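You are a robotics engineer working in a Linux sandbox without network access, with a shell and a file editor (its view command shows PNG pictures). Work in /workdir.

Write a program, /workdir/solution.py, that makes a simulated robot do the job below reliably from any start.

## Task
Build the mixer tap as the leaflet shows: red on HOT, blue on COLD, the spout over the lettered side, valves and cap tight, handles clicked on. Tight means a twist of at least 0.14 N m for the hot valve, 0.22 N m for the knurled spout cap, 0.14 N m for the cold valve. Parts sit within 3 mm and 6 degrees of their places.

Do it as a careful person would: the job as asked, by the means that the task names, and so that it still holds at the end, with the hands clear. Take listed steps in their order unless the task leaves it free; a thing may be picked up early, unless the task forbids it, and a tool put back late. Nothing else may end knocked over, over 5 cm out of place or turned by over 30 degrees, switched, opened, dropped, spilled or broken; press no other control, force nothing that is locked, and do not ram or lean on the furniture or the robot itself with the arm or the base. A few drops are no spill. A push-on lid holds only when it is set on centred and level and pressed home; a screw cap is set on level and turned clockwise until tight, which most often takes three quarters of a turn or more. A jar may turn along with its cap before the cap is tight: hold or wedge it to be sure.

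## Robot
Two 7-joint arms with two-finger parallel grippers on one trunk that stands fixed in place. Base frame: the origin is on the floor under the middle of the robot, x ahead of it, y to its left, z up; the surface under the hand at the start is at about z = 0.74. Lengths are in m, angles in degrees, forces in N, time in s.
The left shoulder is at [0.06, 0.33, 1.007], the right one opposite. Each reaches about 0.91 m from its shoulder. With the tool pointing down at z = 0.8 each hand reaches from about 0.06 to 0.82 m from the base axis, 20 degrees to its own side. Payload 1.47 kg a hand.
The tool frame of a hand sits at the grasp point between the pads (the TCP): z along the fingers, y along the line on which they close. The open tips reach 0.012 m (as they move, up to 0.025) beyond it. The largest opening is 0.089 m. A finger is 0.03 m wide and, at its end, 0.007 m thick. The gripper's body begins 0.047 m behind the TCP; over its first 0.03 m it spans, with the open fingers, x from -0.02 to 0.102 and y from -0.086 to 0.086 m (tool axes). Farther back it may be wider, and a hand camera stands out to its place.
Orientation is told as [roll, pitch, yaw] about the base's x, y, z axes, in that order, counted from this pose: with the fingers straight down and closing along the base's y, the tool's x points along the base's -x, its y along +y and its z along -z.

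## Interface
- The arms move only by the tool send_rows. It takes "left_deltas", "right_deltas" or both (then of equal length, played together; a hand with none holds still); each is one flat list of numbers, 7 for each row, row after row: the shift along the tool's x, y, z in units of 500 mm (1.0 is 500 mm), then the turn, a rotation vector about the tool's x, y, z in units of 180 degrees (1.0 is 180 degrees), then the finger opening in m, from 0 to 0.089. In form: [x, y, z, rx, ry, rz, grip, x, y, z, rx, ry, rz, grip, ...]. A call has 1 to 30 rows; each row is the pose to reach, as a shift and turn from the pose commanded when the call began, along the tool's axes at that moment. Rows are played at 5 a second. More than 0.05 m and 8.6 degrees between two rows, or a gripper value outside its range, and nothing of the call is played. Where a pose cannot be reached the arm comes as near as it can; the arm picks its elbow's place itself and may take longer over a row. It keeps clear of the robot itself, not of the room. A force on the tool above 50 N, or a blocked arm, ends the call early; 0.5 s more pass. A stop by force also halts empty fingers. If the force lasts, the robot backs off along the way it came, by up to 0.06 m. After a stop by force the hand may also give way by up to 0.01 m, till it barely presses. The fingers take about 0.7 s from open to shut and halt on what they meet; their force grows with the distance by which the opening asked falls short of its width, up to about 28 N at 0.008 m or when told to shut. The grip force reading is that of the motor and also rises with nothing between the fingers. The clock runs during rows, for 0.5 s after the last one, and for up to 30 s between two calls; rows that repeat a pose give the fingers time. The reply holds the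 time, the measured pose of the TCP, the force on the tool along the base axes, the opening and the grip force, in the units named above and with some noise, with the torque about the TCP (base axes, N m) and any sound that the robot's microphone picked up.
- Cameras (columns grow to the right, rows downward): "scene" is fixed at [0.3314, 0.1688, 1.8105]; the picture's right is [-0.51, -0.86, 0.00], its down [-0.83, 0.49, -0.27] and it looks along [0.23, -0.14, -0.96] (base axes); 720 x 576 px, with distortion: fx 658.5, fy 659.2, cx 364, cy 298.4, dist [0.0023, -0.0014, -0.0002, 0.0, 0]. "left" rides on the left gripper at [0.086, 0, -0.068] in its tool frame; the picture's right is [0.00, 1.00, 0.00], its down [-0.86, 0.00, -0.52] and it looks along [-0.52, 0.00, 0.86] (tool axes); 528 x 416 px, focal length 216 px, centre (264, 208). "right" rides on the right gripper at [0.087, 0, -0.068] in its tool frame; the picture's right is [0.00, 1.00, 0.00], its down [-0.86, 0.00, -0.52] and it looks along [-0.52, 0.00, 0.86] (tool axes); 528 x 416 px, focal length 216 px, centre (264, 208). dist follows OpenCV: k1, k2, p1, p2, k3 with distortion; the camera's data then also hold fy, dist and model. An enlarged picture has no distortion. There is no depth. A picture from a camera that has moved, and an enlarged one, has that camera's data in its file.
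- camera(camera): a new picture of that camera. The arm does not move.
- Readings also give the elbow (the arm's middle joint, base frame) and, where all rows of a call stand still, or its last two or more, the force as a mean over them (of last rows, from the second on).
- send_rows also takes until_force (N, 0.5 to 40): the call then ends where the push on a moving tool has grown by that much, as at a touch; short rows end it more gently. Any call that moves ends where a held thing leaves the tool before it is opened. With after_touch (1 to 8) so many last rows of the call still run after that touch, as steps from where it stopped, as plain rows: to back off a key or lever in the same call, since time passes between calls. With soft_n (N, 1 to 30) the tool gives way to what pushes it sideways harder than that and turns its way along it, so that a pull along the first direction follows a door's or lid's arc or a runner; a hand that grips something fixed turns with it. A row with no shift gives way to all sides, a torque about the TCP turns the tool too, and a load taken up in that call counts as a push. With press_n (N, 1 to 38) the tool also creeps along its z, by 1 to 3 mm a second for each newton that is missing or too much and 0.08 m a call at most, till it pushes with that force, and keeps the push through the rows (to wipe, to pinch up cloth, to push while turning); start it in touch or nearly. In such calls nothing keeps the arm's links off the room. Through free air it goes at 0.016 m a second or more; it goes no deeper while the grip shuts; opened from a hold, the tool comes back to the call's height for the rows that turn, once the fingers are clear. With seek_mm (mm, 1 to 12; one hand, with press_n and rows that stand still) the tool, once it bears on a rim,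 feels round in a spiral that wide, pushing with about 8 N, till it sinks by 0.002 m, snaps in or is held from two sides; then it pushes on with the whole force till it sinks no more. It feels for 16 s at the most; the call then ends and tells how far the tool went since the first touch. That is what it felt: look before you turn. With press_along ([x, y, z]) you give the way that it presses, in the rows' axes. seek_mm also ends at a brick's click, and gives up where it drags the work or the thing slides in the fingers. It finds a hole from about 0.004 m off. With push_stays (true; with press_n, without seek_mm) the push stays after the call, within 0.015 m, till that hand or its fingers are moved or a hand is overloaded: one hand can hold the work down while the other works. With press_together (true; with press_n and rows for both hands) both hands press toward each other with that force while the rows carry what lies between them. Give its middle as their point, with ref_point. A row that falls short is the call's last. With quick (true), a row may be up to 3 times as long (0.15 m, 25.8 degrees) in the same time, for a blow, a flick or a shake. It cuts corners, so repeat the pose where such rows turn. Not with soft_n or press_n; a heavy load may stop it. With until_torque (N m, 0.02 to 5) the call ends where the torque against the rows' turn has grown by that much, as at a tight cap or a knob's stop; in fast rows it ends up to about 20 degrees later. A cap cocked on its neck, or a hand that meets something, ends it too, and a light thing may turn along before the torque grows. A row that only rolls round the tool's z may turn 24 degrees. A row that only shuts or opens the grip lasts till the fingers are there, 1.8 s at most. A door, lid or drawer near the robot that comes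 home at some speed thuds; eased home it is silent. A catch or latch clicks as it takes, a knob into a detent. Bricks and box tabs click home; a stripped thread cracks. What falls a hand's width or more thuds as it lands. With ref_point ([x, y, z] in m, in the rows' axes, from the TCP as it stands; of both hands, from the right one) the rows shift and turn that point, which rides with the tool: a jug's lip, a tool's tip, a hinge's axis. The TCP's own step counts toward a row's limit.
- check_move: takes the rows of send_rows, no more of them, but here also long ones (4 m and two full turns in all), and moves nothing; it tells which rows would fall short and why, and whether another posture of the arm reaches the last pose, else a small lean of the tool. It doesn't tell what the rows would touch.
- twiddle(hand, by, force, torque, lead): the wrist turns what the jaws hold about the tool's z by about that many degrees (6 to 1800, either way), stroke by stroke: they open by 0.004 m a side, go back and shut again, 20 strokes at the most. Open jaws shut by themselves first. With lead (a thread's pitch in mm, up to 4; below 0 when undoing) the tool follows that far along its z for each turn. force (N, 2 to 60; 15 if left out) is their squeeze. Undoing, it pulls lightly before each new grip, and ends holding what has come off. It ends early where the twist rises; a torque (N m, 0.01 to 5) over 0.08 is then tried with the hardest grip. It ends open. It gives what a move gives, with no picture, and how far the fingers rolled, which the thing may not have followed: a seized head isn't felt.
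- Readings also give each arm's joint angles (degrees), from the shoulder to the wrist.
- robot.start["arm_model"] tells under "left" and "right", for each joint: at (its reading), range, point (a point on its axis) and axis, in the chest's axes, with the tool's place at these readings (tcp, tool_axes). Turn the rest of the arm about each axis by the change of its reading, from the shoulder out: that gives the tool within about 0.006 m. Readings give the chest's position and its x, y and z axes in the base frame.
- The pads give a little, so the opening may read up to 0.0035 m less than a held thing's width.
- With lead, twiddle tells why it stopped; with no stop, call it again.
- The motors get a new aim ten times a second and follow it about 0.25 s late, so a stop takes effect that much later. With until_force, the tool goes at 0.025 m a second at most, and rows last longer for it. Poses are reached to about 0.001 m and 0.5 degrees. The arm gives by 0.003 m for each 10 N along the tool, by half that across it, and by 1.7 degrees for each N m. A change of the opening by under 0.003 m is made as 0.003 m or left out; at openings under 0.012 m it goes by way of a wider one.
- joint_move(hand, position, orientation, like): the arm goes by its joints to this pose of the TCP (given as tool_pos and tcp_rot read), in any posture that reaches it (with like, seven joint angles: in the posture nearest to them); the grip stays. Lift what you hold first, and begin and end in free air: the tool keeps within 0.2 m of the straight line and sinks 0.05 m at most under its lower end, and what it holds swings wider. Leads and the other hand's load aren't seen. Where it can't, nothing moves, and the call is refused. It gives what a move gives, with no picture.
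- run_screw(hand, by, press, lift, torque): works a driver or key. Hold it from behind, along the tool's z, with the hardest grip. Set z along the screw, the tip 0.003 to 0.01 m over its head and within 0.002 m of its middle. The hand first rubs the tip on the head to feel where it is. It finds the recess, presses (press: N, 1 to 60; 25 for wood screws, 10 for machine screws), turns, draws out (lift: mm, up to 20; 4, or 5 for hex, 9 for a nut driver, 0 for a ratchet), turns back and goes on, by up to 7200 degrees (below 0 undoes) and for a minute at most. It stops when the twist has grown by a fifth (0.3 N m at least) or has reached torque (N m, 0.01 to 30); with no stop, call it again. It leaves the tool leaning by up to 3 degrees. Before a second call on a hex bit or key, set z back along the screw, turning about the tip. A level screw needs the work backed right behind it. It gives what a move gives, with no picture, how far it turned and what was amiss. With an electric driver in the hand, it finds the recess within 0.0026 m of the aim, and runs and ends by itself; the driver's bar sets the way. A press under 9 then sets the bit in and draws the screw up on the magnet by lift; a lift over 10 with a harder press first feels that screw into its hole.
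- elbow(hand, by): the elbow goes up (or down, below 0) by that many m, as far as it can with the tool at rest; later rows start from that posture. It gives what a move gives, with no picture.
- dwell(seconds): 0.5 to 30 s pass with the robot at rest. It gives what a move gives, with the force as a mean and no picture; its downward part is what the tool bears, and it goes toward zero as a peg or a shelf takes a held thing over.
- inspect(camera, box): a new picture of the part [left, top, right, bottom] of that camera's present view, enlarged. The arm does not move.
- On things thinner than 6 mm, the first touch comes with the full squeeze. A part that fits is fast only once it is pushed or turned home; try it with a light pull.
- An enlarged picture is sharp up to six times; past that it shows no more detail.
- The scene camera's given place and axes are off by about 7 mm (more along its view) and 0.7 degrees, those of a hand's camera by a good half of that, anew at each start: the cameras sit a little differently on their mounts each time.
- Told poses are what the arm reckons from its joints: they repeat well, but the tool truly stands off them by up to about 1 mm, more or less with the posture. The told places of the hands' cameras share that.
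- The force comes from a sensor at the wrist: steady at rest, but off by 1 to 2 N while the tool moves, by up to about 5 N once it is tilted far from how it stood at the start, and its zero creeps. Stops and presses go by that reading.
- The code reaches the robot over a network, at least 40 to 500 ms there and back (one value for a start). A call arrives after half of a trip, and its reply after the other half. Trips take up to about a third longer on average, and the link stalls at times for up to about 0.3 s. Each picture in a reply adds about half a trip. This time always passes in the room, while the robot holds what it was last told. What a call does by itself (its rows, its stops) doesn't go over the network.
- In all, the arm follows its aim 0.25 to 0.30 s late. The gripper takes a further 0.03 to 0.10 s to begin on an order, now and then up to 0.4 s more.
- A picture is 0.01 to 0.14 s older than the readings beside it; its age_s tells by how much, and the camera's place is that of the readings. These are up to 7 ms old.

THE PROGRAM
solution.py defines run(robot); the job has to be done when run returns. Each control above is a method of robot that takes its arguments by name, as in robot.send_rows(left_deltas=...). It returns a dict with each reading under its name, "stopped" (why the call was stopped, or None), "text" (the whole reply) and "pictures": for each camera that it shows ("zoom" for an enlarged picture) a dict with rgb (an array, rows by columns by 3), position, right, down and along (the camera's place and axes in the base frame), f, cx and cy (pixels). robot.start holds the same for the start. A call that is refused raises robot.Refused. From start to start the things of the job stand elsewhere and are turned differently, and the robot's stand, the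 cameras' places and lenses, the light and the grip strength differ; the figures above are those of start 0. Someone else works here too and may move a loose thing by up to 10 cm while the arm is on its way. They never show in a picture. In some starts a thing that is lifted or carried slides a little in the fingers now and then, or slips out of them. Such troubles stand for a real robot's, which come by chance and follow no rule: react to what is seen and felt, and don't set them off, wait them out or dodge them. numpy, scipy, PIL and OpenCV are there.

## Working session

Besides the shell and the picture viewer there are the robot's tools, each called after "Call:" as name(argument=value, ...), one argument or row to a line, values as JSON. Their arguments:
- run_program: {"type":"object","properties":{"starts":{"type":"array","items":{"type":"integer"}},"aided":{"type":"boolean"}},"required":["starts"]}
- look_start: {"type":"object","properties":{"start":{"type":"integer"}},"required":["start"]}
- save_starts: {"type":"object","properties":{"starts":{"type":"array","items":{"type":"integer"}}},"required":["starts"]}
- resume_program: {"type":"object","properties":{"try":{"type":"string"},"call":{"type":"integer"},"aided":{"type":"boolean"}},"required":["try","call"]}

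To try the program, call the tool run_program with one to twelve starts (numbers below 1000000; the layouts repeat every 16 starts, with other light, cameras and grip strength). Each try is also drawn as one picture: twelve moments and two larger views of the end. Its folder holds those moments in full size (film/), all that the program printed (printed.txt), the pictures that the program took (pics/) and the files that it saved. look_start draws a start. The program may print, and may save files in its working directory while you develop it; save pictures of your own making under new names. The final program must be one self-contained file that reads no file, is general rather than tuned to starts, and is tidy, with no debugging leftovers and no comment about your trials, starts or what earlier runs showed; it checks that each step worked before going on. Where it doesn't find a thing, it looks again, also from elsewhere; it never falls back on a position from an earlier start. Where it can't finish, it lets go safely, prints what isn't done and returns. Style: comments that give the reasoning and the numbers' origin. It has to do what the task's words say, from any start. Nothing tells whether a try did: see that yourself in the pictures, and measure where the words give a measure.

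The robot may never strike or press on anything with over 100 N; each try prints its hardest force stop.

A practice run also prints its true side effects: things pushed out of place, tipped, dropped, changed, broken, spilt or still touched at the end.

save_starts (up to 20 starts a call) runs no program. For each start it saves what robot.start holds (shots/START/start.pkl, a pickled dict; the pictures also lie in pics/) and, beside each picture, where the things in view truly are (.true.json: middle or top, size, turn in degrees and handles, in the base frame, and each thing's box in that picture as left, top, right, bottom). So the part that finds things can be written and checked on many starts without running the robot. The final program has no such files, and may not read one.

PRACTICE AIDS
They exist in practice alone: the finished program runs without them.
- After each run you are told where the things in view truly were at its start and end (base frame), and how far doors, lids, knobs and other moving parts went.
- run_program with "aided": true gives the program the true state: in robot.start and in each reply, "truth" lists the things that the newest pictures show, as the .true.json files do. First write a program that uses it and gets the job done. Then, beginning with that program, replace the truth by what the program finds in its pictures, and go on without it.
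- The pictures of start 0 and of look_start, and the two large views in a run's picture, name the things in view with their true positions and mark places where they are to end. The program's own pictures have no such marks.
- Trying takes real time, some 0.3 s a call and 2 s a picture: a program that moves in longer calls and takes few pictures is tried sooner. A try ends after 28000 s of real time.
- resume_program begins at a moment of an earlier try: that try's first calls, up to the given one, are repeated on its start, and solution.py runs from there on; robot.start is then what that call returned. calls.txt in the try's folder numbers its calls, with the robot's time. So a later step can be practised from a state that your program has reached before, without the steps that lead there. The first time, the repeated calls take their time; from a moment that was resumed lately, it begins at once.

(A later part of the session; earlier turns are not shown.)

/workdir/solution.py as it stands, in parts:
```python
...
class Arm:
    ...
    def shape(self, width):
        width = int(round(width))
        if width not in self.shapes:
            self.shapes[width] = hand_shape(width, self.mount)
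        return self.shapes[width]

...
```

Call:
run_program(
  starts=[128,129,130,131,132,133,134,135],
)

```text
start 128: the program ran to its end; ended at 971 s after 472 calls; force stops 0; side effects: none; picture: runs/028_start128/film.png
truly, at the start (base frame, m): marble tap deck middle [0.596, 0.082, 0.794], turned -5.0 degrees; chrome base ring middle [0.534, 0.325, 0.75], turned -96.0 degrees; chrome shroud middle [0.551, 0.494, 0.762], turned -96.0 degrees; chrome base ring middle [0.534, -0.129, 0.75], turned -82.0 degrees; chrome shroud middle [0.557, -0.298, 0.762], turned -82.0 degrees; white glide ring middle [0.638, 0.405, 0.748], turned -96.0 degrees; swan neck spout middle [0.673, -0.257, 0.779], turned 8.0 degrees; hot valve middle [0.498, 0.479, 0.757], turned -96.0 degrees; hot cross handle middle [0.629, 0.316, 0.758], turned -96.0 degrees; cold valve middle [0.511, -0.2, 0.757], turned 156.0 degrees; cold cross handle middle [0.629, -0.117, 0.758], turned -82.0 degrees; knurled spout cap middle [0.646, 0.49, 0.755], turned -96.0 degrees; second tap tray middle [0.621, -0.209, 0.753], turned -82.0 degrees
truly, at the end (base frame, m): marble tap deck middle [0.596, 0.082, 0.794], turned -5.0 degrees; chrome base ring middle [0.509, 0.103, 0.779], turned -116.0 degrees; chrome shroud middle [0.509, 0.104, 0.803], turned -145.0 degrees; chrome base ring middle [0.684, 0.087, 0.779], turned -57.0 degrees; chrome shroud middle [0.685, 0.088, 0.803], turned -27.0 degrees; white glide ring middle [0.597, 0.096, 0.785], turned -133.0 degrees; swan neck spout middle [0.591, 0.042, 0.825], turned -7.0 degrees; hot valve middle [0.509, 0.103, 0.81], turned 165.0 degrees; hot cross handle middle [0.509, 0.103, 0.838], turned -95.0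 degrees; cold valve middle [0.684, 0.088, 0.81], turned 1.0 degrees; cold cross handle middle [0.684, 0.088, 0.838], turned -5.0 degrees; knurled spout cap middle [0.597, 0.096, 0.846], turned -143.0 degrees; first tap tray middle [0.618, 0.407, 0.747], turned -96.0 degrees; second tap tray middle [0.621, -0.209, 0.753], turned -82.0 degrees
The tap is built.

start 129: the program ran to its end; ended at 1121 s after 496 calls; force stops 0; side effects: none; picture: runs/028_start129/film.png
truly, at the start (base frame, m): marble tap deck middle [0.634, 0.201, 0.794], turned -83.0 degrees; chrome base ring middle [0.58, 0.422, 0.75], turned -90.0 degrees; chrome shroud middle [0.488, 0.598, 0.758], turned 157.0 degrees; chrome base ring middle [0.58, -0.022, 0.75], turned -90.0 degrees; chrome shroud middle [0.58, -0.192, 0.762], turned -90.0 degrees; white glide ring middle [0.675, 0.512, 0.748], turned -90.0 degrees; swan neck spout middle [0.7, -0.167, 0.779], turned 0.0 degrees; hot valve middle [0.581, 0.556, 0.757], turned 124.0 degrees; hot cross handle middle [0.675, 0.422, 0.758], turned -90.0 degrees; cold valve middle [0.384, -0.054, 0.753], turned -31.0 degrees; cold cross handle middle [0.675, -0.022, 0.758], turned -90.0 degrees; knurled spout cap middle [0.675, 0.597, 0.755], turned -90.0 degrees; second tap tray middle [0.655, -0.112, 0.753], turned -90.0 degrees; first tap tray middle [0.655, 0.512, 0.747], turned -90.0 degrees
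truly, at the end (base frame, m): marble tap deck middle [0.634, 0.201, 0.794], turned -83.0 degrees; chrome base ring middle [0.637, 0.29, 0.779], turned -114.0 degrees; chrome shroud middle [0.637, 0.29, 0.803], turned 120.0 degrees; chrome base ring middle [0.659, 0.115, 0.779], turned -85.0 degrees; chrome shroud middle [0.659, 0.115, 0.803], turned -53.0 degrees; white glide ring middle [0.648, 0.202, 0.785], turned -115.0 degrees; swan neck spout middle [0.594, 0.196, 0.825], turned -84.0 degrees; hot valve middle [0.637, 0.29, 0.81], turned -138.0 degrees; hot cross handle middle [0.637, 0.29, 0.838], turned -82.0 degrees; cold valve middle [0.658, 0.115, 0.81], turned -33.0 degrees; cold cross handle middle [0.658, 0.115, 0.838], turned -83.0 degrees; knurled spout cap middle [0.648, 0.202, 0.846], turned -139.0 degrees; first tap tray middle [0.655, 0.512, 0.747], turned -90.0 degrees
base ring on HOT: the fingers missed the base ring.
The tap is built.

start 130: the program ran to its end; ended at 890 s after 425 calls; force stops 0; side effects: none; picture: runs/028_start130/film.png
truly, at the start (base frame, m): marble tap deck middle [0.615, 0.229, 0.794], turned -15.0 degrees; chrome base ring middle [0.577, 0.415, 0.75], turned -85.0 degrees; chrome shroud middle [0.544, 0.573, 0.762], turned -95.0 degrees; chrome base ring middle [0.568, -0.014, 0.75], turned -96.0 degrees; chrome shroud middle [0.551, -0.184, 0.762], turned -96.0 degrees; white glide ring middle [0.664, 0.513, 0.748], turned -85.0 degrees; swan neck spout middle [0.673, -0.17, 0.779], turned -6.0 degrees; hot valve middle [0.542, 0.497, 0.757], turned 22.0 degrees; hot cross handle middle [0.672, 0.423, 0.758], turned -85.0 degrees; cold valve middle [0.539, -0.079, 0.758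], turned -62.0 degrees; cold cross handle middle [0.662, -0.024, 0.758], turned -96.0 degrees; knurled spout cap middle [0.657, 0.598, 0.755], turned -85.0 degrees; second tap tray middle [0.634, -0.111, 0.753], turned -96.0 degrees
truly, at the end (base frame, m): marble tap deck middle [0.615, 0.229, 0.794], turned -15.0 degrees; chrome base ring middle [0.535, 0.266, 0.779], turned -86.0 degrees; chrome shroud middle [0.534, 0.265, 0.803], turned -124.0 degrees; chrome base ring middle [0.704, 0.22, 0.779], turned -66.0 degrees; chrome shroud middle [0.704, 0.22, 0.803], turned -65.0 degrees; white glide ring middle [0.619, 0.243, 0.785], turned -132.0 degrees; swan neck spout middle [0.604, 0.19, 0.825], turned -16.0 degrees; hot valve middle [0.534, 0.266, 0.81], turned -25.0 degrees; hot cross handle middle [0.534, 0.266, 0.838], turned -105.0 degrees; cold valve middle [0.704, 0.22, 0.81], turned -24.0 degrees; cold cross handle middle [0.704, 0.22, 0.838], turned -105.0 degrees; knurled spout cap middle [0.619, 0.243, 0.846], turned -123.0 degrees; first tap tray middle [0.645, 0.511, 0.747], turned -85.0 degrees
The tap is built.

start 131: the program ran to its end; ended at 931 s after 458 calls; force stops 0; side effects: none; picture: runs/028_start131/film.png
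truly, at the start (base frame, m): marble tap deck middle [0.633, 0.215, 0.794], turned 177.0 degrees; chrome base ring middle [0.53, 0.372, 0.75], turned -90.0 degrees; chrome shroud middle [0.507, 0.575, 0.762], turned -72.0 degrees; chrome base ring middle [0.511, -0.071, 0.75], turned -92.0 degrees; chrome shroud middle [0.506, -0.241, 0.762], turned -92.0 degrees; white glide ring middle [0.625, 0.462, 0.748], turned -90.0 degrees; swan neck spout middle [0.627, -0.22, 0.779], turned -2.0 degrees; hot valve middle [0.411, 0.419, 0.753], turned -33.0 degrees; hot cross handle middle [0.625, 0.372, 0.758], turned -90.0 degrees; cold valve middle [0.434, -0.12, 0.756], turned 74.0 degrees; cold cross handle middle [0.606, -0.074, 0.758], turned -92.0 degrees; knurled spout cap middle [0.625, 0.547, 0.755], turned -90.0 degrees; second tap tray middle [0.583, -0.164, 0.753], turned -92.0 degrees; first tap tray middle [0.605, 0.462, 0.747], turned -90.0 degrees
truly, at the end (base frame, m): marble tap deck middle [0.633, 0.215, 0.794], turned 177.0 degrees; chrome base ring middle [0.72, 0.197, 0.779], turned -107.0 degrees; chrome shroud middle [0.72, 0.197, 0.803], turned -120.0 degrees; chrome base ring middle [0.545, 0.205, 0.779], turned -64.0 degrees; chrome shroud middle [0.544, 0.205, 0.803], turned -50.0 degrees; white glide ring middle [0.631, 0.2, 0.785], turned -140.0 degrees; swan neck spout middle [0.636, 0.255, 0.825], turned 175.0 degrees; hot valve middle [0.72, 0.196, 0.81], turned -29.0 degrees; hot cross handle middle [0.72, 0.196, 0.838], turned -93.0 degrees; cold valve middle [0.544, 0.205, 0.81], turned 91.0 degrees; cold cross handle middle [0.544, 0.205, 0.838], turned -93.0 degrees; knurled spout cap middle [0.632, 0.201, 0.846], turned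 -135.0 degrees; first tap tray middle [0.605, 0.462, 0.747], turned -90.0 degrees; second tap tray middle [0.583, -0.164, 0.753], turned -92.0 degrees
The tap is built.

start 132: the program ran to its end; ended at 1034 s after 485 calls; force stops 0; side effects: none; picture: runs/028_start132/film.png
truly, at the start (base frame, m): marble tap deck middle [0.688, 0.168, 0.794], turned 151.0 degrees; chrome base ring middle [0.63, 0.422, 0.75], turned -90.0 degrees; chrome shroud middle [0.601, 0.579, 0.762], turned -102.0 degrees; chrome base ring middle [0.63, -0.022, 0.75], turned -90.0 degrees; chrome shroud middle [0.63, -0.192, 0.762], turned -90.0 degrees; white glide ring middle [0.725, 0.512, 0.748], turned -90.0 degrees; swan neck spout middle [0.75, -0.167, 0.779], turned 0.0 degrees; hot valve middle [0.443, 0.436, 0.753], turned 84.0 degrees; hot cross handle middle [0.725, 0.422, 0.758], turned -90.0 degrees; cold valve middle [0.628, -0.137, 0.757], turned 97.0 degrees; cold cross handle middle [0.725, -0.022, 0.758], turned -90.0 degrees; knurled spout cap middle [0.725, 0.597, 0.755], turned -90.0 degrees
truly, at the end (base frame, m): marble tap deck middle [0.648, 0.184, 0.794], turned 146.0 degrees; chrome base ring middle [0.713, 0.123, 0.779], turned -124.0 degrees; chrome shroud middle [0.714, 0.123, 0.803], turned 149.0 degrees; chrome base ring middle [0.567, 0.221, 0.779], turned -64.0 degrees; chrome shroud middle [0.568, 0.222, 0.803], turned -50.0 degrees; white glide ring middle [0.639, 0.172, 0.785], turned -96.0 degrees; swan neck spout middle [0.671, 0.217, 0.825], turned 144.0 degrees; hot valve middle [0.713, 0.123, 0.81], turned -12.0 degrees; hot cross handle middle [0.713, 0.123, 0.838], turned -124.0 degrees; cold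 valve middle [0.567, 0.221, 0.81], turned -103.0 degrees; cold cross handle middle [0.567, 0.221, 0.838], turned -124.0 degrees; knurled spout cap middle [0.64, 0.172, 0.846], turned 162.0 degrees; first tap tray middle [0.705, 0.512, 0.747], turned -90.0 degrees
The tap is built.

start 133: the program ran to its end; ended at 912 s after 477 calls; force stops 0; side effects: none; picture: runs/028_start133/film.png
truly, at the start (base frame, m): marble tap deck middle [0.624, 0.162, 0.794], turned -178.0 degrees; chrome base ring middle [0.58, 0.322, 0.75], turned -90.0 degrees; chrome shroud middle [0.485, 0.367, 0.758], turned -160.0 degrees; chrome base ring middle [0.565, -0.118, 0.75], turned -98.0 degrees; chrome shroud middle [0.54, -0.287, 0.762], turned -98.0 degrees; white glide ring middle [0.675, 0.412, 0.748], turned -90.0 degrees; swan neck spout middle [0.663, -0.279, 0.779], turned -8.0 degrees; hot valve middle [0.475, 0.45, 0.753], turned -31.0 degrees; hot cross handle middle [0.675, 0.322, 0.758], turned -90.0 degrees; cold valve middle [0.521, -0.186, 0.757], turned -68.0 degrees; cold cross handle middle [0.659, -0.132, 0.758], turned -98.0 degrees; knurled spout cap middle [0.675, 0.497, 0.755], turned -90.0 degrees; second tap tray middle [0.626, -0.219, 0.753], turned -98.0 degrees; first tap tray middle [0.655, 0.412, 0.747], turned -90.0 degrees
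truly, at the end (base frame, m): marble tap deck middle [0.624, 0.161, 0.794], turned -178.0 degrees; chrome base ring middle [0.713, 0.151, 0.779], turned -102.0 degrees; chrome shroud middle [0.713, 0.151, 0.803], turned 173.0 degrees; chrome base ring middle [0.536, 0.144, 0.779], turned -81.0 degrees; chrome shroud middle [0.536, 0.144, 0.803], turned -36.0 degrees; white glide ring middle [0.624, 0.148, 0.785], turned -134.0 degrees; swan neck spout middle [0.624, 0.202, 0.825], turned 180.0 degrees; hot valve middle [0.712, 0.151, 0.81], turned -39.0 degrees; hot cross handle middle [0.712, 0.151, 0.838], turned -87.0 degrees; cold valve middle [0.537, 0.144, 0.81], turned -20.0 degrees; cold cross handle middle [0.537, 0.144, 0.838], turned -88.0 degrees; knurled spout cap middle [0.625, 0.147, 0.846], turned -130.0 degrees; first tap tray middle [0.655, 0.412, 0.747], turned -90.0 degrees; second tap tray middle [0.626, -0.219, 0.753], turned -98.0 degrees
The tap is built.

start 134: the program ran to its end; ended at 1568 s after 706 calls; force stops 0; side effects: none; picture: runs/028_start134/film.png
truly, at the start (base frame, m): marble tap deck middle [0.692, 0.2, 0.794], turned -107.0 degrees; chrome base ring middle [0.557, 0.433, 0.75], turned -95.0 degrees; chrome shroud middle [0.573, 0.602, 0.762], turned -95.0 degrees; chrome base ring middle [0.58, -0.022, 0.75], turned -90.0 degrees; chrome shroud middle [0.58, -0.192, 0.762], turned -90.0 degrees; white glide ring middle [0.66, 0.514, 0.748], turned -95.0 degrees; swan neck spout middle [0.7, -0.167, 0.779], turned 0.0 degrees; hot valve middle [0.486, 0.478, 0.756], turned 70.0 degrees; hot cross handle middle [0.652, 0.425, 0.758], turned -95.0 degrees; cold valve middle [0.451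, -0.034, 0.753], turned 149.0 degrees; cold cross handle middle [0.675, -0.022, 0.758], turned -90.0 degrees; knurled spout cap middle [0.668, 0.599, 0.755], turned -95.0 degrees; second tap tray middle [0.655, -0.112, 0.753], turned -90.0 degrees; first tap tray middle [0.64, 0.516, 0.747], turned -95.0 degrees
truly, at the end (base frame, m): marble tap deck middle [0.692, 0.2, 0.794], turned -107.0 degrees; chrome base ring middle [0.731, 0.281, 0.779], turned -113.0 degrees; chrome shroud middle [0.731, 0.281, 0.803], turned -128.0 degrees; chrome base ring middle [0.68, 0.112, 0.779], turned -92.0 degrees; chrome shroud middle [0.679, 0.113, 0.803], turned -47.0 degrees; white glide ring middle [0.705, 0.196, 0.785], turned -114.0 degrees; swan neck spout middle [0.654, 0.213, 0.825], turned -109.0 degrees; hot valve middle [0.731, 0.28, 0.81], turned -13.0 degrees; hot cross handle middle [0.731, 0.28, 0.838], turned -106.0 degrees; cold valve middle [0.679, 0.112, 0.81], turned 64.0 degrees; cold cross handle middle [0.679, 0.112, 0.838], turned 73.0 degrees; knurled spout cap middle [0.705, 0.196, 0.846], turned -139.0 degrees; first tap tray middle [0.64, 0.516, 0.747], turned -95.0 degrees
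blue handle on COLD: the left arm stopped in row 6 (left hand): the held thing left the tool; the commanded pose is now the measured one.
blue handle on COLD: the left arm stopped in row 3 (left hand): the held thing left the tool; the commanded pose is now the measured one.
blue handle on COLD: the left arm stopped in row 7 (left hand): the held thing left the tool; the commanded pose is now the measured one.
The tap is built.

start 135: the program ran to its end; ended at 1720 s after 807 calls; force stops 0; side effects: none; picture: runs/028_start135/film.png
truly, at the start (base frame, m): marble tap deck middle [0.597, 0.205, 0.794], turned 53.0 degrees; chrome base ring middle [0.58, 0.422, 0.75], turned -90.0 degrees; chrome shroud middle [0.39, 0.437, 0.758], turned -34.0 degrees; chrome base ring middle [0.58, -0.022, 0.75], turned -90.0 degrees; chrome shroud middle [0.58, -0.192, 0.762], turned -90.0 degrees; white glide ring middle [0.675, 0.512, 0.748], turned -90.0 degrees; swan neck spout middle [0.7, -0.167, 0.779], turned 0.0 degrees; hot valve middle [0.38, 0.552, 0.753], turned -67.0 degrees; hot cross handle middle [0.675, 0.422, 0.758], turned -90.0 degrees; cold valve middle [0.452, -0.048, 0.753], turned -19.0 degrees; cold cross handle middle [0.675, -0.022, 0.758], turned -90.0 degrees; knurled spout cap middle [0.675, 0.597, 0.755], turned -90.0 degrees; second tap tray middle [0.655, -0.112, 0.753], turned -90.0 degrees
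truly, at the end (base frame, m): marble tap deck middle [0.596, 0.206, 0.794], turned 53.0 degrees; chrome base ring middle [0.533, 0.144, 0.779], turned -112.0 degrees; chrome shroud middle [0.533, 0.144, 0.803], turned -130.0 degrees; chrome base ring middle [0.639, 0.284, 0.779], turned -67.0 degrees; chrome shroud middle [0.639, 0.284, 0.803], turned -5.0 degrees; white glide ring middle [0.586, 0.214, 0.785], turned -113.0 degrees; swan neck spout middle [0.628, 0.181, 0.825], turned 51.0 degrees; hot valve middle [0.532, 0.144, 0.81], turned 88.0 degrees; hot cross handle middle [0.532, 0.144, 0.838], turned -127.0 degrees; cold valve middle [0.639, 0.284, 0.81], turned -3.0 degrees; cold cross handle middle [0.639, 0.284, 0.838], turned -37.0 degrees; knurled spout cap middle [0.585, 0.214, 0.846], turned -133.0 degrees; first tap tray middle [0.655, 0.512, 0.747], turned -90.0 degrees
red valve on HOT: the left arm stopped in row 3 (left hand): the held thing left the tool; the commanded pose is now the measured one.
shroud on HOT: the left arm stopped in row 6 (left hand): the held thing left the tool; the commanded pose is now the measured one.
shroud on HOT: the shroud sits badly in the fingers.
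red handle on HOT: the left arm stopped in row 6 (left hand): the held thing left the tool; the commanded pose is now the measured one.
spout on the post: the left arm stopped in row 10 (left hand): the held thing left the tool; the commanded pose is now the measured one.
The tap is built.
```

```bash
cd /workdir; cmp solution.py runs/028_start135/solution.py && echo same; cp solution.py dev/final_028.py; ls runs/028_start135 runs/028_start135/film; grep -c . runs/028_start135/calls.txt; grep -n -i -E "snap|click|thud|crack" runs/028_start135/calls.txt | head
```

```text
same
runs/028_start135:
calls.txt
film
film.png
pics
printed.txt
solution.py

runs/028_start135/film:
00_0s.png
01_41s.png
02_94s.png
03_171s.png
04_249s.png
05_414s.png
06_518s.png
07_726s.png
08_1033s.png
09_1278s.png
10_1507s.png
11_1720s.png
807
```

View /workdir/runs/028_start135/film.png

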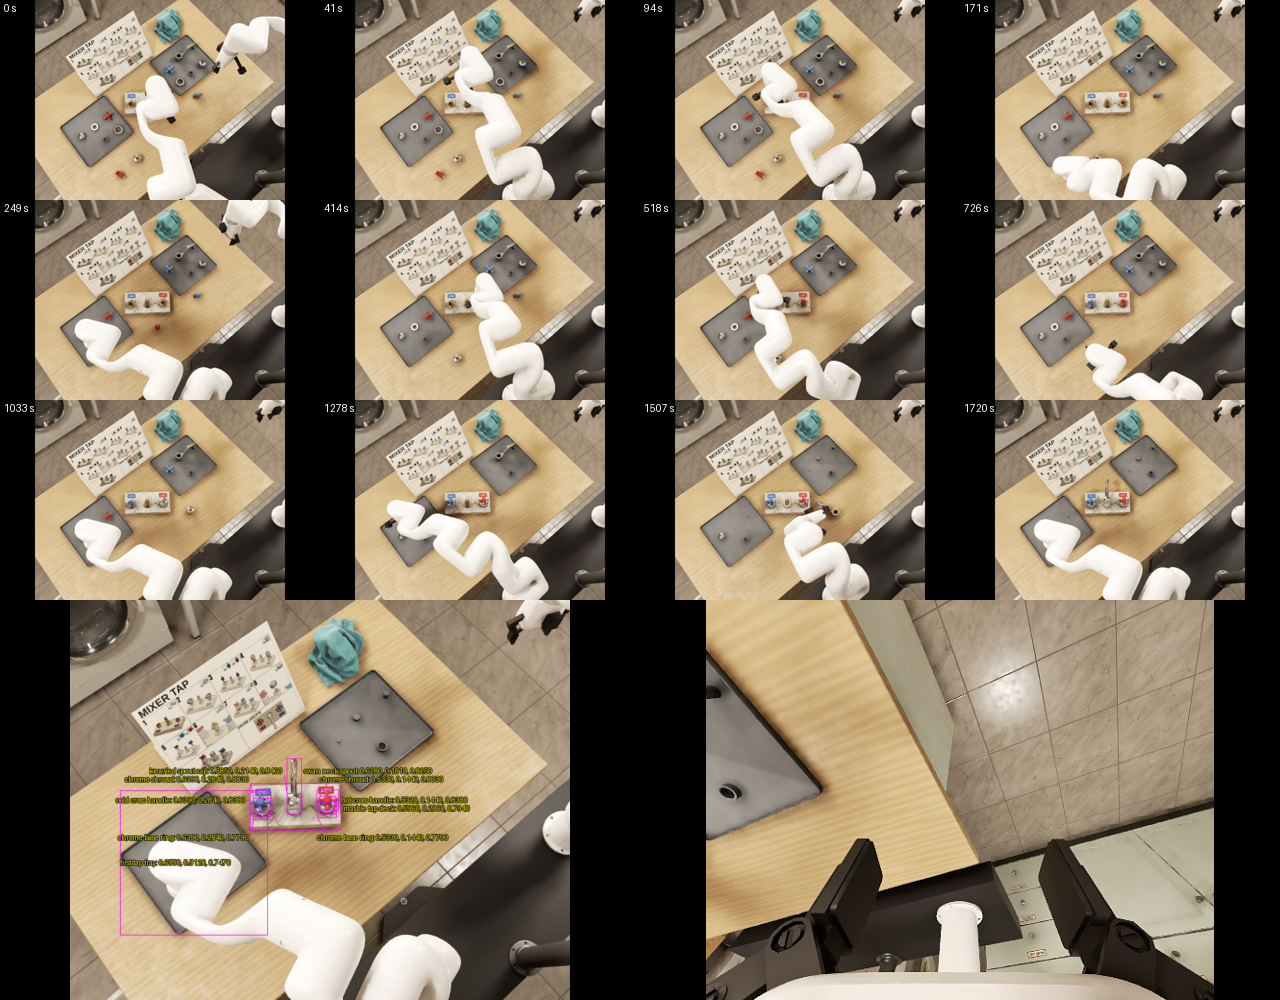

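```bash
cd /workdir; ls -ld --time-style=+%H:%M runs/028_start*/printed.txt runs/028_start128/solution.py runs/028_start128/pics/000_left.png | awk '{print $6,$7}'
```

```text
00:00 runs/028_start128/pics/000_left.png
03:57 runs/028_start128/printed.txt
03:29 runs/028_start128/solution.py
03:59 runs/028_start129/printed.txt
03:57 runs/028_start130/printed.txt
03:57 runs/028_start131/printed.txt
03:58 runs/028_start132/printed.txt
03:56 runs/028_start133/printed.txt
04:14 runs/028_start134/printed.txt
04:17 runs/028_start135/printed.txt
```

Call:
run_program(
  starts=[136,137,138,139,140,141,142,143],
)

```text
start 136: the program ran to its end; ended at 1522 s after 643 calls; force stops 0; side effects: none; picture: runs/029_start136/film.png
truly, at the start (base frame, m): marble tap deck middle [0.553, 0.089, 0.794], turned 17.0 degrees; chrome base ring middle [0.53, 0.322, 0.75], turned -90.0 degrees; chrome shroud middle [0.516, 0.51, 0.762], turned 0.0 degrees; chrome base ring middle [0.53, -0.122, 0.75], turned -90.0 degrees; chrome shroud middle [0.53, -0.292, 0.762], turned -90.0 degrees; white glide ring middle [0.625, 0.412, 0.748], turned -90.0 degrees; swan neck spout middle [0.65, -0.267, 0.779], turned 0.0 degrees; hot valve middle [0.525, 0.45, 0.757], turned -47.0 degrees; hot cross handle middle [0.625, 0.322, 0.758], turned -90.0 degrees; cold valve middle [0.426, -0.145, 0.753], turned -174.0 degrees; cold cross handle middle [0.625, -0.122, 0.758], turned -90.0 degrees; knurled spout cap middle [0.625, 0.497, 0.755], turned -90.0 degrees; first tap tray middle [0.605, 0.412, 0.747], turned -90.0 degrees; second tap tray middle [0.605, -0.212, 0.753], turned -90.0 degrees
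truly, at the end (base frame, m): marble tap deck middle [0.553, 0.089, 0.794], turned 17.0 degrees; chrome base ring middle [0.465, 0.077, 0.779], turned -118.0 degrees; chrome shroud middle [0.465, 0.076, 0.803], turned -60.0 degrees; chrome base ring middle [0.634, 0.129, 0.779], turned -73.0 degrees; chrome shroud middle [0.633, 0.128, 0.803], turned -39.0 degrees; white glide ring middle [0.549, 0.103, 0.785], turned -105.0 degrees; swan neck spout middle [0.564, 0.05, 0.825], turned 15.0 degrees; hot valve middle [0.465, 0.076, 0.81], turned -6.0 degrees; hot cross handle middle [0.465, 0.076, 0.838], turned -163.0 degrees; cold valve middle [0.633, 0.128, 0.81], turned 70.0 degrees; cold cross handle middle [0.633, 0.128, 0.838], turned -72.0 degrees; knurled spout cap middle [0.549, 0.102, 0.846], turned -143.0 degrees; first tap tray middle [0.605, 0.412, 0.747], turned -90.0 degrees; second tap tray middle [0.603, -0.212, 0.753], turned -90.0 degrees
shroud on COLD: the right arm stopped in row 5 (right hand): the held thing left the tool; the commanded pose is now the measured one.
blue handle on COLD: the right arm stopped in row 6 (right hand): the held thing left the tool; the commanded pose is now the measured one.
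spout on the post: the left arm stopped in row 8 (left hand): the held thing left the tool; the commanded pose is now the measured one.
The tap is built.

start 137: the program ran to its end; ended at 873 s after 444 calls; force stops 0; side effects: none; picture: runs/029_start137/film.png
truly, at the start (base frame, m): marble tap deck middle [0.581, 0.195, 0.794], turned -38.0 degrees; chrome base ring middle [0.566, 0.433, 0.75], turned -96.0 degrees; chrome shroud middle [0.552, 0.645, 0.762], turned 63.0 degrees; chrome base ring middle [0.57, -0.027, 0.75], turned -91.0 degrees; chrome shroud middle [0.569, -0.197, 0.762], turned -91.0 degrees; white glide ring middle [0.67, 0.513, 0.748], turned -96.0 degrees; swan neck spout middle [0.689, -0.173, 0.779], turned -1.0 degrees; hot valve middle [0.487, 0.452, 0.753], turned -9.0 degrees; hot cross handle middle [0.661, 0.423, 0.758], turned -96.0 degrees; cold valve middle [0.496, -0.052, 0.756], turned 80.0 degrees; cold cross handle middle [0.665, -0.028, 0.758], turned -91.0 degrees; knurled spout cap middle [0.678, 0.597, 0.755], turned -96.0 degrees; second tap tray middle [0.645, -0.117, 0.753], turned -91.0 degrees; first tap tray middle [0.65, 0.515, 0.747], turned -96.0 degrees
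truly, at the end (base frame, m): marble tap deck middle [0.581, 0.195, 0.794], turned -38.0 degrees; chrome base ring middle [0.521, 0.261, 0.779], turned -118.0 degrees; chrome shroud middle [0.521, 0.261, 0.803], turned 9.0 degrees; chrome base ring middle [0.66, 0.152, 0.779], turned -68.0 degrees; chrome shroud middle [0.66, 0.152, 0.803], turned -53.0 degrees; white glide ring middle [0.59, 0.206, 0.785], turned -120.0 degrees; swan neck spout middle [0.556, 0.164, 0.825], turned -39.0 degrees; hot valve middle [0.52, 0.261, 0.81], turned -19.0 degrees; hot cross handle middle [0.52, 0.261, 0.838], turned -127.0 degrees; cold valve middle [0.659, 0.152, 0.81], turned 44.0 degrees; cold cross handle middle [0.659, 0.152, 0.838], turned -38.0 degrees; knurled spout cap middle [0.59, 0.206, 0.846], turned -146.0 degrees; first tap tray middle [0.65, 0.515, 0.747], turned -96.0 degrees
The tap is built.

start 138: the program ran to its end; ended at 1646 s after 756 calls; force stops 0; side effects: none; picture: runs/029_start138/film.png
truly, at the start (base frame, m): marble tap deck middle [0.635, 0.104, 0.794], turned 8.0 degrees; chrome base ring middle [0.518, 0.312, 0.75], turned -101.0 degrees; chrome shroud middle [0.533, 0.527, 0.762], turned 1.0 degrees; chrome base ring middle [0.58, -0.122, 0.75], turned -90.0 degrees; chrome shroud middle [0.58, -0.292, 0.762], turned -90.0 degrees; white glide ring middle [0.628, 0.383, 0.748], turned -101.0 degrees; swan neck spout middle [0.7, -0.267, 0.779], turned 0.0 degrees; hot valve middle [0.515, 0.423, 0.757], turned 136.0 degrees; hot cross handle middle [0.611, 0.294, 0.758], turned -101.0 degrees; cold valve middle [0.447, -0.165, 0.753], turned -14.0 degrees; cold cross handle middle [0.675, -0.122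, 0.758], turned -90.0 degrees; knurled spout cap middle [0.644, 0.466, 0.755], turned -101.0 degrees; second tap tray middle [0.655, -0.212, 0.753], turned -90.0 degrees
truly, at the end (base frame, m): marble tap deck middle [0.635, 0.104, 0.794], turned 8.0 degrees; chrome base ring middle [0.545, 0.105, 0.779], turned -130.0 degrees; chrome shroud middle [0.546, 0.105, 0.803], turned -51.0 degrees; chrome base ring middle [0.72, 0.131, 0.779], turned 54.0 degrees; chrome shroud middle [0.719, 0.13, 0.803], turned -21.0 degrees; white glide ring middle [0.633, 0.119, 0.785], turned -137.0 degrees; swan neck spout middle [0.64, 0.064, 0.825], turned 7.0 degrees; hot valve middle [0.546, 0.106, 0.81], turned -135.0 degrees; hot cross handle middle [0.546, 0.106, 0.838], turned -81.0 degrees; cold valve middle [0.72, 0.131, 0.81], turned -168.0 degrees; cold cross handle middle [0.72, 0.131, 0.838], turned -82.0 degrees; knurled spout cap middle [0.633, 0.118, 0.846], turned -142.0 degrees; first tap tray middle [0.608, 0.386, 0.747], turned -101.0 degrees; second tap tray middle [0.655, -0.212, 0.753], turned -90.0 degrees
base ring on HOT: the left arm stopped in row 4 (left hand): the held thing left the tool; the commanded pose is now the measured one.
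base ring on HOT: the left arm stopped in row 3 (left hand): the held thing left the tool; the commanded pose is now the measured one.
base ring on HOT: the left arm stopped in row 4 (left hand): the held thing left the tool; the commanded pose is now the measured one.
base ring on COLD: the base ring is not where it was.
red valve on HOT: the left arm stopped in row 4 (left hand): the held thing left the tool; the commanded pose is now the measured one.
The tap is built.

start 139: the program ran to its end; ended at 1057 s after 549 calls; force stops 0; side effects: none; picture: runs/029_start139/film.png
truly, at the start (base frame, m): marble tap deck middle [0.656, 0.234, 0.794], turned -158.0 degrees; chrome base ring middle [0.58, 0.422, 0.75], turned -90.0 degrees; chrome shroud middle [0.364, 0.474, 0.758], turned -113.0 degrees; chrome base ring middle [0.58, -0.022, 0.75], turned -90.0 degrees; chrome shroud middle [0.58, -0.192, 0.762], turned -90.0 degrees; white glide ring middle [0.675, 0.512, 0.748], turned -90.0 degrees; swan neck spout middle [0.7, -0.167, 0.779], turned 0.0 degrees; hot valve middle [0.552, 0.597, 0.757], turned 50.0 degrees; hot cross handle middle [0.675, 0.422, 0.758], turned -90.0 degrees; cold valve middle [0.451, -0.05, 0.753], turned 174.0 degrees; cold cross handle middle [0.675, -0.022, 0.758], turned -90.0 degrees; knurled spout cap middle [0.675, 0.597, 0.755], turned -90.0 degrees; second tap tray middle [0.655, -0.112, 0.753], turned -90.0 degrees
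truly, at the end (base frame, m): marble tap deck middle [0.656, 0.234, 0.794], turned -158.0 degrees; chrome base ring middle [0.743, 0.254, 0.779], turned -113.0 degrees; chrome shroud middle [0.744, 0.254, 0.803], turned -126.0 degrees; chrome base ring middle [0.581, 0.188, 0.779], turned -83.0 degrees; chrome shroud middle [0.581, 0.188, 0.803], turned -52.0 degrees; white glide ring middle [0.662, 0.221, 0.785], turned -114.0 degrees; swan neck spout middle [0.642, 0.272, 0.825], turned -160.0 degrees; hot valve middle [0.743, 0.254, 0.81], turned 13.0 degrees; hot cross handle middle [0.743, 0.254, 0.838], turned -68.0 degrees; cold valve middle [0.58, 0.188, 0.81], turned -109.0 degrees; cold cross handle middle [0.58, 0.188, 0.838], turned -68.0 degrees; knurled spout cap middle [0.662, 0.221, 0.846], turned -139.0 degrees; first tap tray middle [0.655, 0.512, 0.747], turned -90.0 degrees
Looking over the table: the leaflet is not to be seen.
shroud on HOT: the left arm stopped in row 5 (left hand): the held thing left the tool; the commanded pose is now the measured one.
The tap is built.

start 140: the program ran to its end; ended at 934 s after 425 calls; force stops 0; side effects: none; picture: runs/029_start140/film.png
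truly, at the start (base frame, m): marble tap deck middle [0.609, 0.167, 0.794], turned -175.0 degrees; chrome base ring middle [0.524, 0.369, 0.75], turned -89.0 degrees; chrome shroud middle [0.435, 0.557, 0.758], turned 4.0 degrees; chrome base ring middle [0.53, -0.072, 0.75], turned -90.0 degrees; chrome shroud middle [0.53, -0.242, 0.762], turned -90.0 degrees; white glide ring middle [0.618, 0.46, 0.748], turned -89.0 degrees; swan neck spout middle [0.65, -0.217, 0.779], turned 0.0 degrees; hot valve middle [0.499, 0.547, 0.757], turned -176.0 degrees; hot cross handle middle [0.619, 0.37, 0.758], turned -89.0 degrees; cold valve middle [0.406, -0.152, 0.753], turned 22.0 degrees; cold cross handle middle [0.625, -0.072, 0.758], turned -90.0 degrees; knurled spout cap middle [0.616, 0.545, 0.755], turned -89.0 degrees; second tap tray middle [0.605, -0.162, 0.753], turned -90.0 degrees
truly, at the end (base frame, m): marble tap deck middle [0.609, 0.167, 0.794], turned -175.0 degrees; chrome base ring middle [0.698, 0.161, 0.779], turned -114.0 degrees; chrome shroud middle [0.698, 0.161, 0.803], turned -36.0 degrees; chrome base ring middle [0.522, 0.145, 0.779], turned -66.0 degrees; chrome shroud middle [0.523, 0.144, 0.803], turned -23.0 degrees; white glide ring middle [0.61, 0.153, 0.785], turned -116.0 degrees; swan neck spout middle [0.606, 0.207, 0.825], turned -177.0 degrees; hot valve middle [0.698, 0.161, 0.81], turned 177.0 degrees; hot cross handle middle [0.698, 0.161, 0.838], turned -85.0 degrees; cold valve middle [0.522, 0.145, 0.81], turned 70.0 degrees; cold cross handle middle [0.522, 0.145, 0.838], turned -85.0 degrees; knurled spout cap middle [0.61, 0.153, 0.846], turned -139.0 degrees; first tap tray middle [0.598, 0.46, 0.747], turned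 -89.0 degrees
The tap is built.

start 141: the program ran to its end; ended at 908 s after 458 calls; force stops 0; side effects: none; picture: runs/029_start141/film.png
truly, at the start (base frame, m): marble tap deck middle [0.594, 0.152, 0.794], turned -95.0 degrees; chrome base ring middle [0.53, 0.372, 0.75], turned -90.0 degrees; chrome shroud middle [0.395, 0.392, 0.758], turned 170.0 degrees; chrome base ring middle [0.53, -0.072, 0.75], turned -90.0 degrees; chrome shroud middle [0.53, -0.242, 0.762], turned -90.0 degrees; white glide ring middle [0.625, 0.462, 0.748], turned -90.0 degrees; swan neck spout middle [0.65, -0.217, 0.779], turned 0.0 degrees; hot valve middle [0.49, 0.557, 0.757], turned 167.0 degrees; hot cross handle middle [0.625, 0.372, 0.758], turned -90.0 degrees; cold valve middle [0.454, -0.182, 0.756], turned 69.0 degrees; cold cross handle middle [0.625, -0.072, 0.758], turned -90.0 degrees; knurled spout cap middle [0.625, 0.547, 0.755], turned -90.0 degrees; second tap tray middle [0.605, -0.162, 0.753], turned -90.0 degrees
truly, at the end (base frame, m): marble tap deck middle [0.594, 0.152, 0.794], turned -95.0 degrees; chrome base ring middle [0.615, 0.239, 0.779], turned -110.0 degrees; chrome shroud middle [0.615, 0.238, 0.803], turned 150.0 degrees; chrome base ring middle [0.601, 0.062, 0.779], turned -79.0 degrees; chrome shroud middle [0.6, 0.063, 0.803], turned -34.0 degrees; white glide ring middle [0.608, 0.15, 0.785], turned -142.0 degrees; swan neck spout middle [0.554, 0.156, 0.825], turned -96.0 degrees; hot valve middle [0.615, 0.238, 0.81], turned 31.0 degrees; hot cross handle middle [0.615, 0.238, 0.838], turned -94.0 degrees; cold valve middle [0.6, 0.063, 0.81], turned 60.0 degrees; cold cross handle middle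 [0.6, 0.063, 0.838], turned -95.0 degrees; knurled spout cap middle [0.608, 0.151, 0.846], turned -136.0 degrees; first tap tray middle [0.605, 0.462, 0.747], turned -90.0 degrees; second tap tray middle [0.605, -0.162, 0.753], turned -90.0 degrees
The tap is built.

start 142: the program ran to its end; ended at 1142 s after 537 calls; force stops 0; side effects: none; picture: runs/029_start142/film.png
truly, at the start (base frame, m): marble tap deck middle [0.655, 0.056, 0.794], turned -165.0 degrees; chrome base ring middle [0.597, 0.279, 0.75], turned -82.0 degrees; chrome shroud middle [0.485, 0.449, 0.758], turned 78.0 degrees; chrome base ring middle [0.63, -0.172, 0.75], turned -90.0 degrees; chrome shroud middle [0.63, -0.342, 0.762], turned -90.0 degrees; white glide ring middle [0.678, 0.382, 0.748], turned -82.0 degrees; swan neck spout middle [0.75, -0.317, 0.779], turned 0.0 degrees; hot valve middle [0.575, 0.451, 0.757], turned 142.0 degrees; hot cross handle middle [0.691, 0.293, 0.758], turned -82.0 degrees; cold valve middle [0.473, -0.198, 0.753], turned 165.0 degrees; cold cross handle middle [0.725, -0.172, 0.758], turned -90.0 degrees; knurled spout cap middle [0.666, 0.466, 0.755], turned -82.0 degrees
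truly, at the end (base frame, m): marble tap deck middle [0.621, 0.072, 0.794], turned -170.0 degrees; chrome base ring middle [0.71, 0.075, 0.779], turned -101.0 degrees; chrome shroud middle [0.71, 0.074, 0.803], turned 44.0 degrees; chrome base ring middle [0.538, 0.042, 0.779], turned -37.0 degrees; chrome shroud middle [0.537, 0.042, 0.803], turned -32.0 degrees; white glide ring middle [0.623, 0.058, 0.785], turned -88.0 degrees; swan neck spout middle [0.614, 0.112, 0.825], turned -171.0 degrees; hot valve middle [0.71, 0.074, 0.81], turned -180.0 degrees; hot cross handle middle [0.71, 0.074, 0.838], turned -80.0 degrees; cold valve middle [0.537, 0.042, 0.81], turned 149.0 degrees; cold cross handle middle [0.537, 0.042, 0.838], turned -79.0 degrees; knurled spout cap middle [0.623, 0.058, 0.846], turned -127.0 degrees; first tap tray middle [0.658, 0.379, 0.747], turned -82.0 degrees; second tap tray middle [0.705, -0.262, 0.753], turned -90.0 degrees
base ring on COLD: the fingers missed the base ring.
The tap is built.

start 143: the program ran to its end; ended at 1443 s after 573 calls; force stops 0; side effects: none; picture: runs/029_start143/film.png
truly, at the start (base frame, m): marble tap deck middle [0.577, 0.058, 0.794], turned 4.0 degrees; chrome base ring middle [0.53, 0.272, 0.75], turned -90.0 degrees; chrome shroud middle [0.339, 0.294, 0.758], turned 137.0 degrees; chrome base ring middle [0.53, -0.172, 0.75], turned -90.0 degrees; chrome shroud middle [0.53, -0.342, 0.762], turned -90.0 degrees; white glide ring middle [0.625, 0.362, 0.748], turned -90.0 degrees; swan neck spout middle [0.65, -0.317, 0.779], turned 0.0 degrees; hot valve middle [0.424, 0.302, 0.753], turned -22.0 degrees; hot cross handle middle [0.625, 0.272, 0.758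], turned -90.0 degrees; cold valve middle [0.504, -0.243, 0.757], turned -48.0 degrees; cold cross handle middle [0.625, -0.172, 0.758], turned -90.0 degrees; knurled spout cap middle [0.625, 0.447, 0.755], turned -90.0 degrees; second tap tray middle [0.605, -0.262, 0.753], turned -90.0 degrees
truly, at the end (base frame, m): marble tap deck middle [0.577, 0.058, 0.794], turned 4.0 degrees; chrome base ring middle [0.489, 0.066, 0.779], turned -115.0 degrees; chrome shroud middle [0.489, 0.066, 0.803], turned 111.0 degrees; chrome base ring middle [0.665, 0.078, 0.779], turned -71.0 degrees; chrome shroud middle [0.664, 0.078, 0.803], turned -11.0 degrees; white glide ring middle [0.577, 0.072, 0.785], turned -117.0 degrees; swan neck spout middle [0.579, 0.018, 0.825], turned 2.0 degrees; hot valve middle [0.489, 0.066, 0.81], turned -50.0 degrees; hot cross handle middle [0.489, 0.066, 0.838], turned -86.0 degrees; cold valve middle [0.664, 0.078, 0.81], turned -34.0 degrees; cold cross handle middle [0.664, 0.078, 0.838], turned 4.0 degrees; knurled spout cap middle [0.576, 0.072, 0.846], turned -141.0 degrees; first tap tray middle [0.605, 0.362, 0.747], turned -90.0 degrees; second tap tray middle [0.605, -0.262, 0.753], turned -90.0 degrees; teal t-shirt middle [0.863, -0.361, 0.772], its own corners (two of the hem, then the upper outer ends) [[0.784, -0.365, 0.741], [0.856, -0.357, 0.741], [0.912, -0.459, 0.741], [0.808, -0.284, 0.741]], the middle of its top edge [0.947, -0.383, 0.745], 21% lying open
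red valve on HOT: the valve is not where it was.
blue valve on COLD: the right arm stopped in row 3 (right hand): the held thing left the tool; the commanded pose is now the measured one.
The tap is built.
```

```bash
cd /workdir; for s in 028_start128 029_start143; do cmp solution.py runs/$s/solution.py && echo same; done; grep -c "held thing left" runs/02[89]_start*/printed.txt | grep -v ":0"; grep -n -E "open\(|pickle|truth" solution.py; python3 - <<'E'
import glob,cv2,numpy as np
ims=[]
for d in sorted(glob.glob('/workdir/runs/02[89]_start*')):
    im=cv2.imread(sorted(glob.glob(d+'/film/*.png'))[-1]); h,w=im.shape[:2]
    im=cv2.resize(im[int(h*.2):int(h*.72),int(w*.24):int(w*.76)],(470,376),interpolation=cv2.INTER_CUBIC)
    cv2.putText(im,d[-3:],(6,24),0,.8,(0,255,255),2); ims.append(im)
cv2.imwrite('/workdir/pics/ends.png',np.vstack([np.hstack(ims[i:i+4]) for i in range(0,16,4)]))
E
```

```text
same
same
runs/028_start134/printed.txt:3
runs/028_start135/printed.txt:4
runs/029_start136/printed.txt:3
runs/029_start138/printed.txt:4
runs/029_start139/printed.txt:1
runs/029_start143/printed.txt:1
```

View /workdir/pics/ends.png

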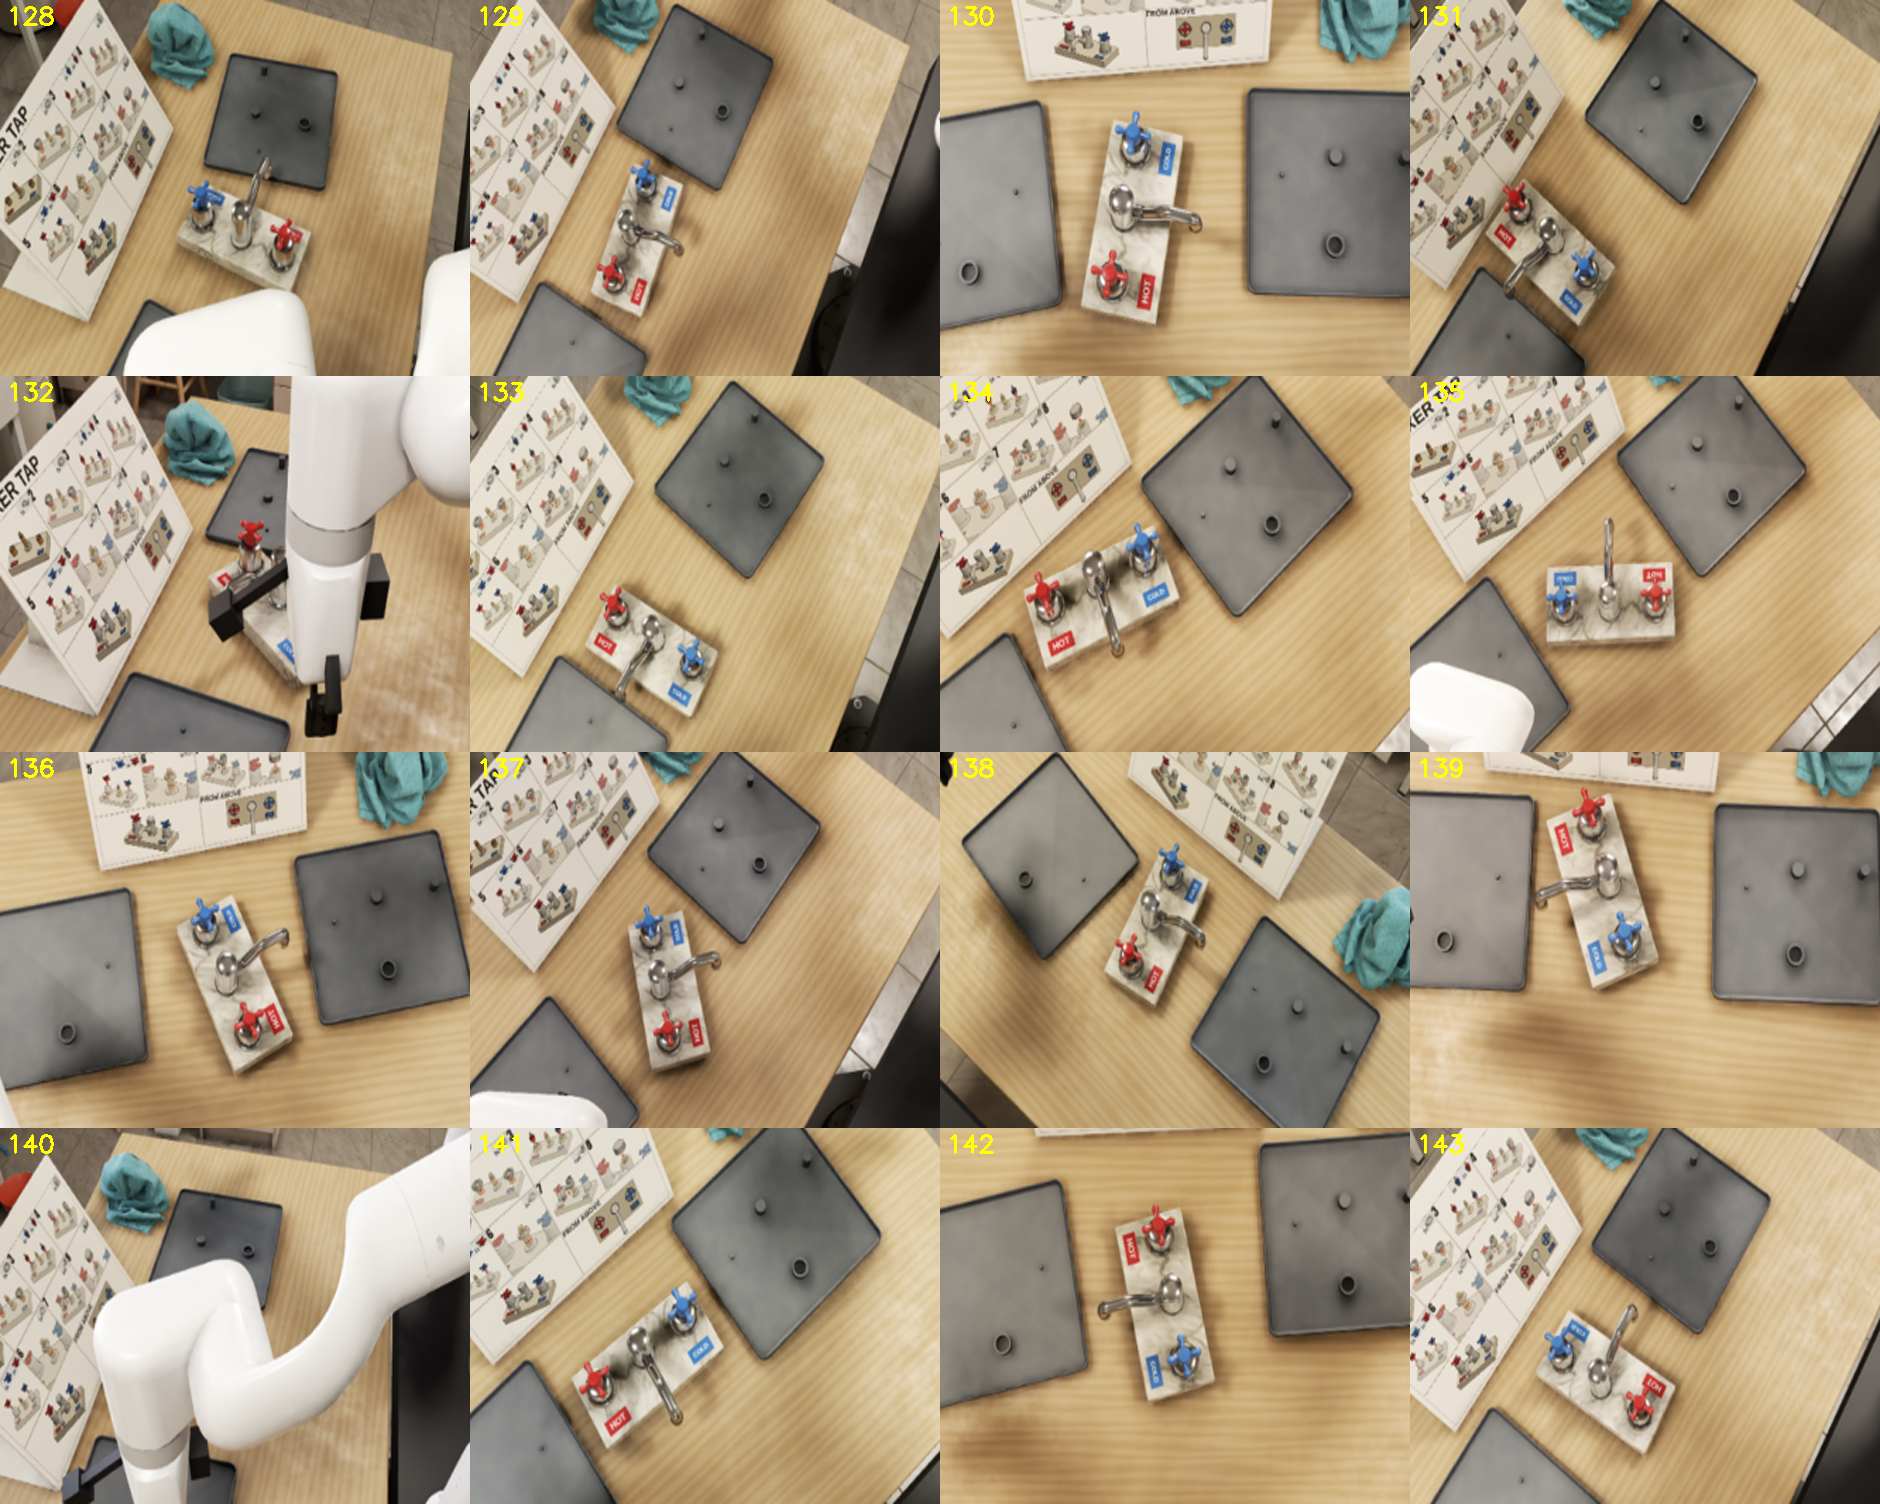

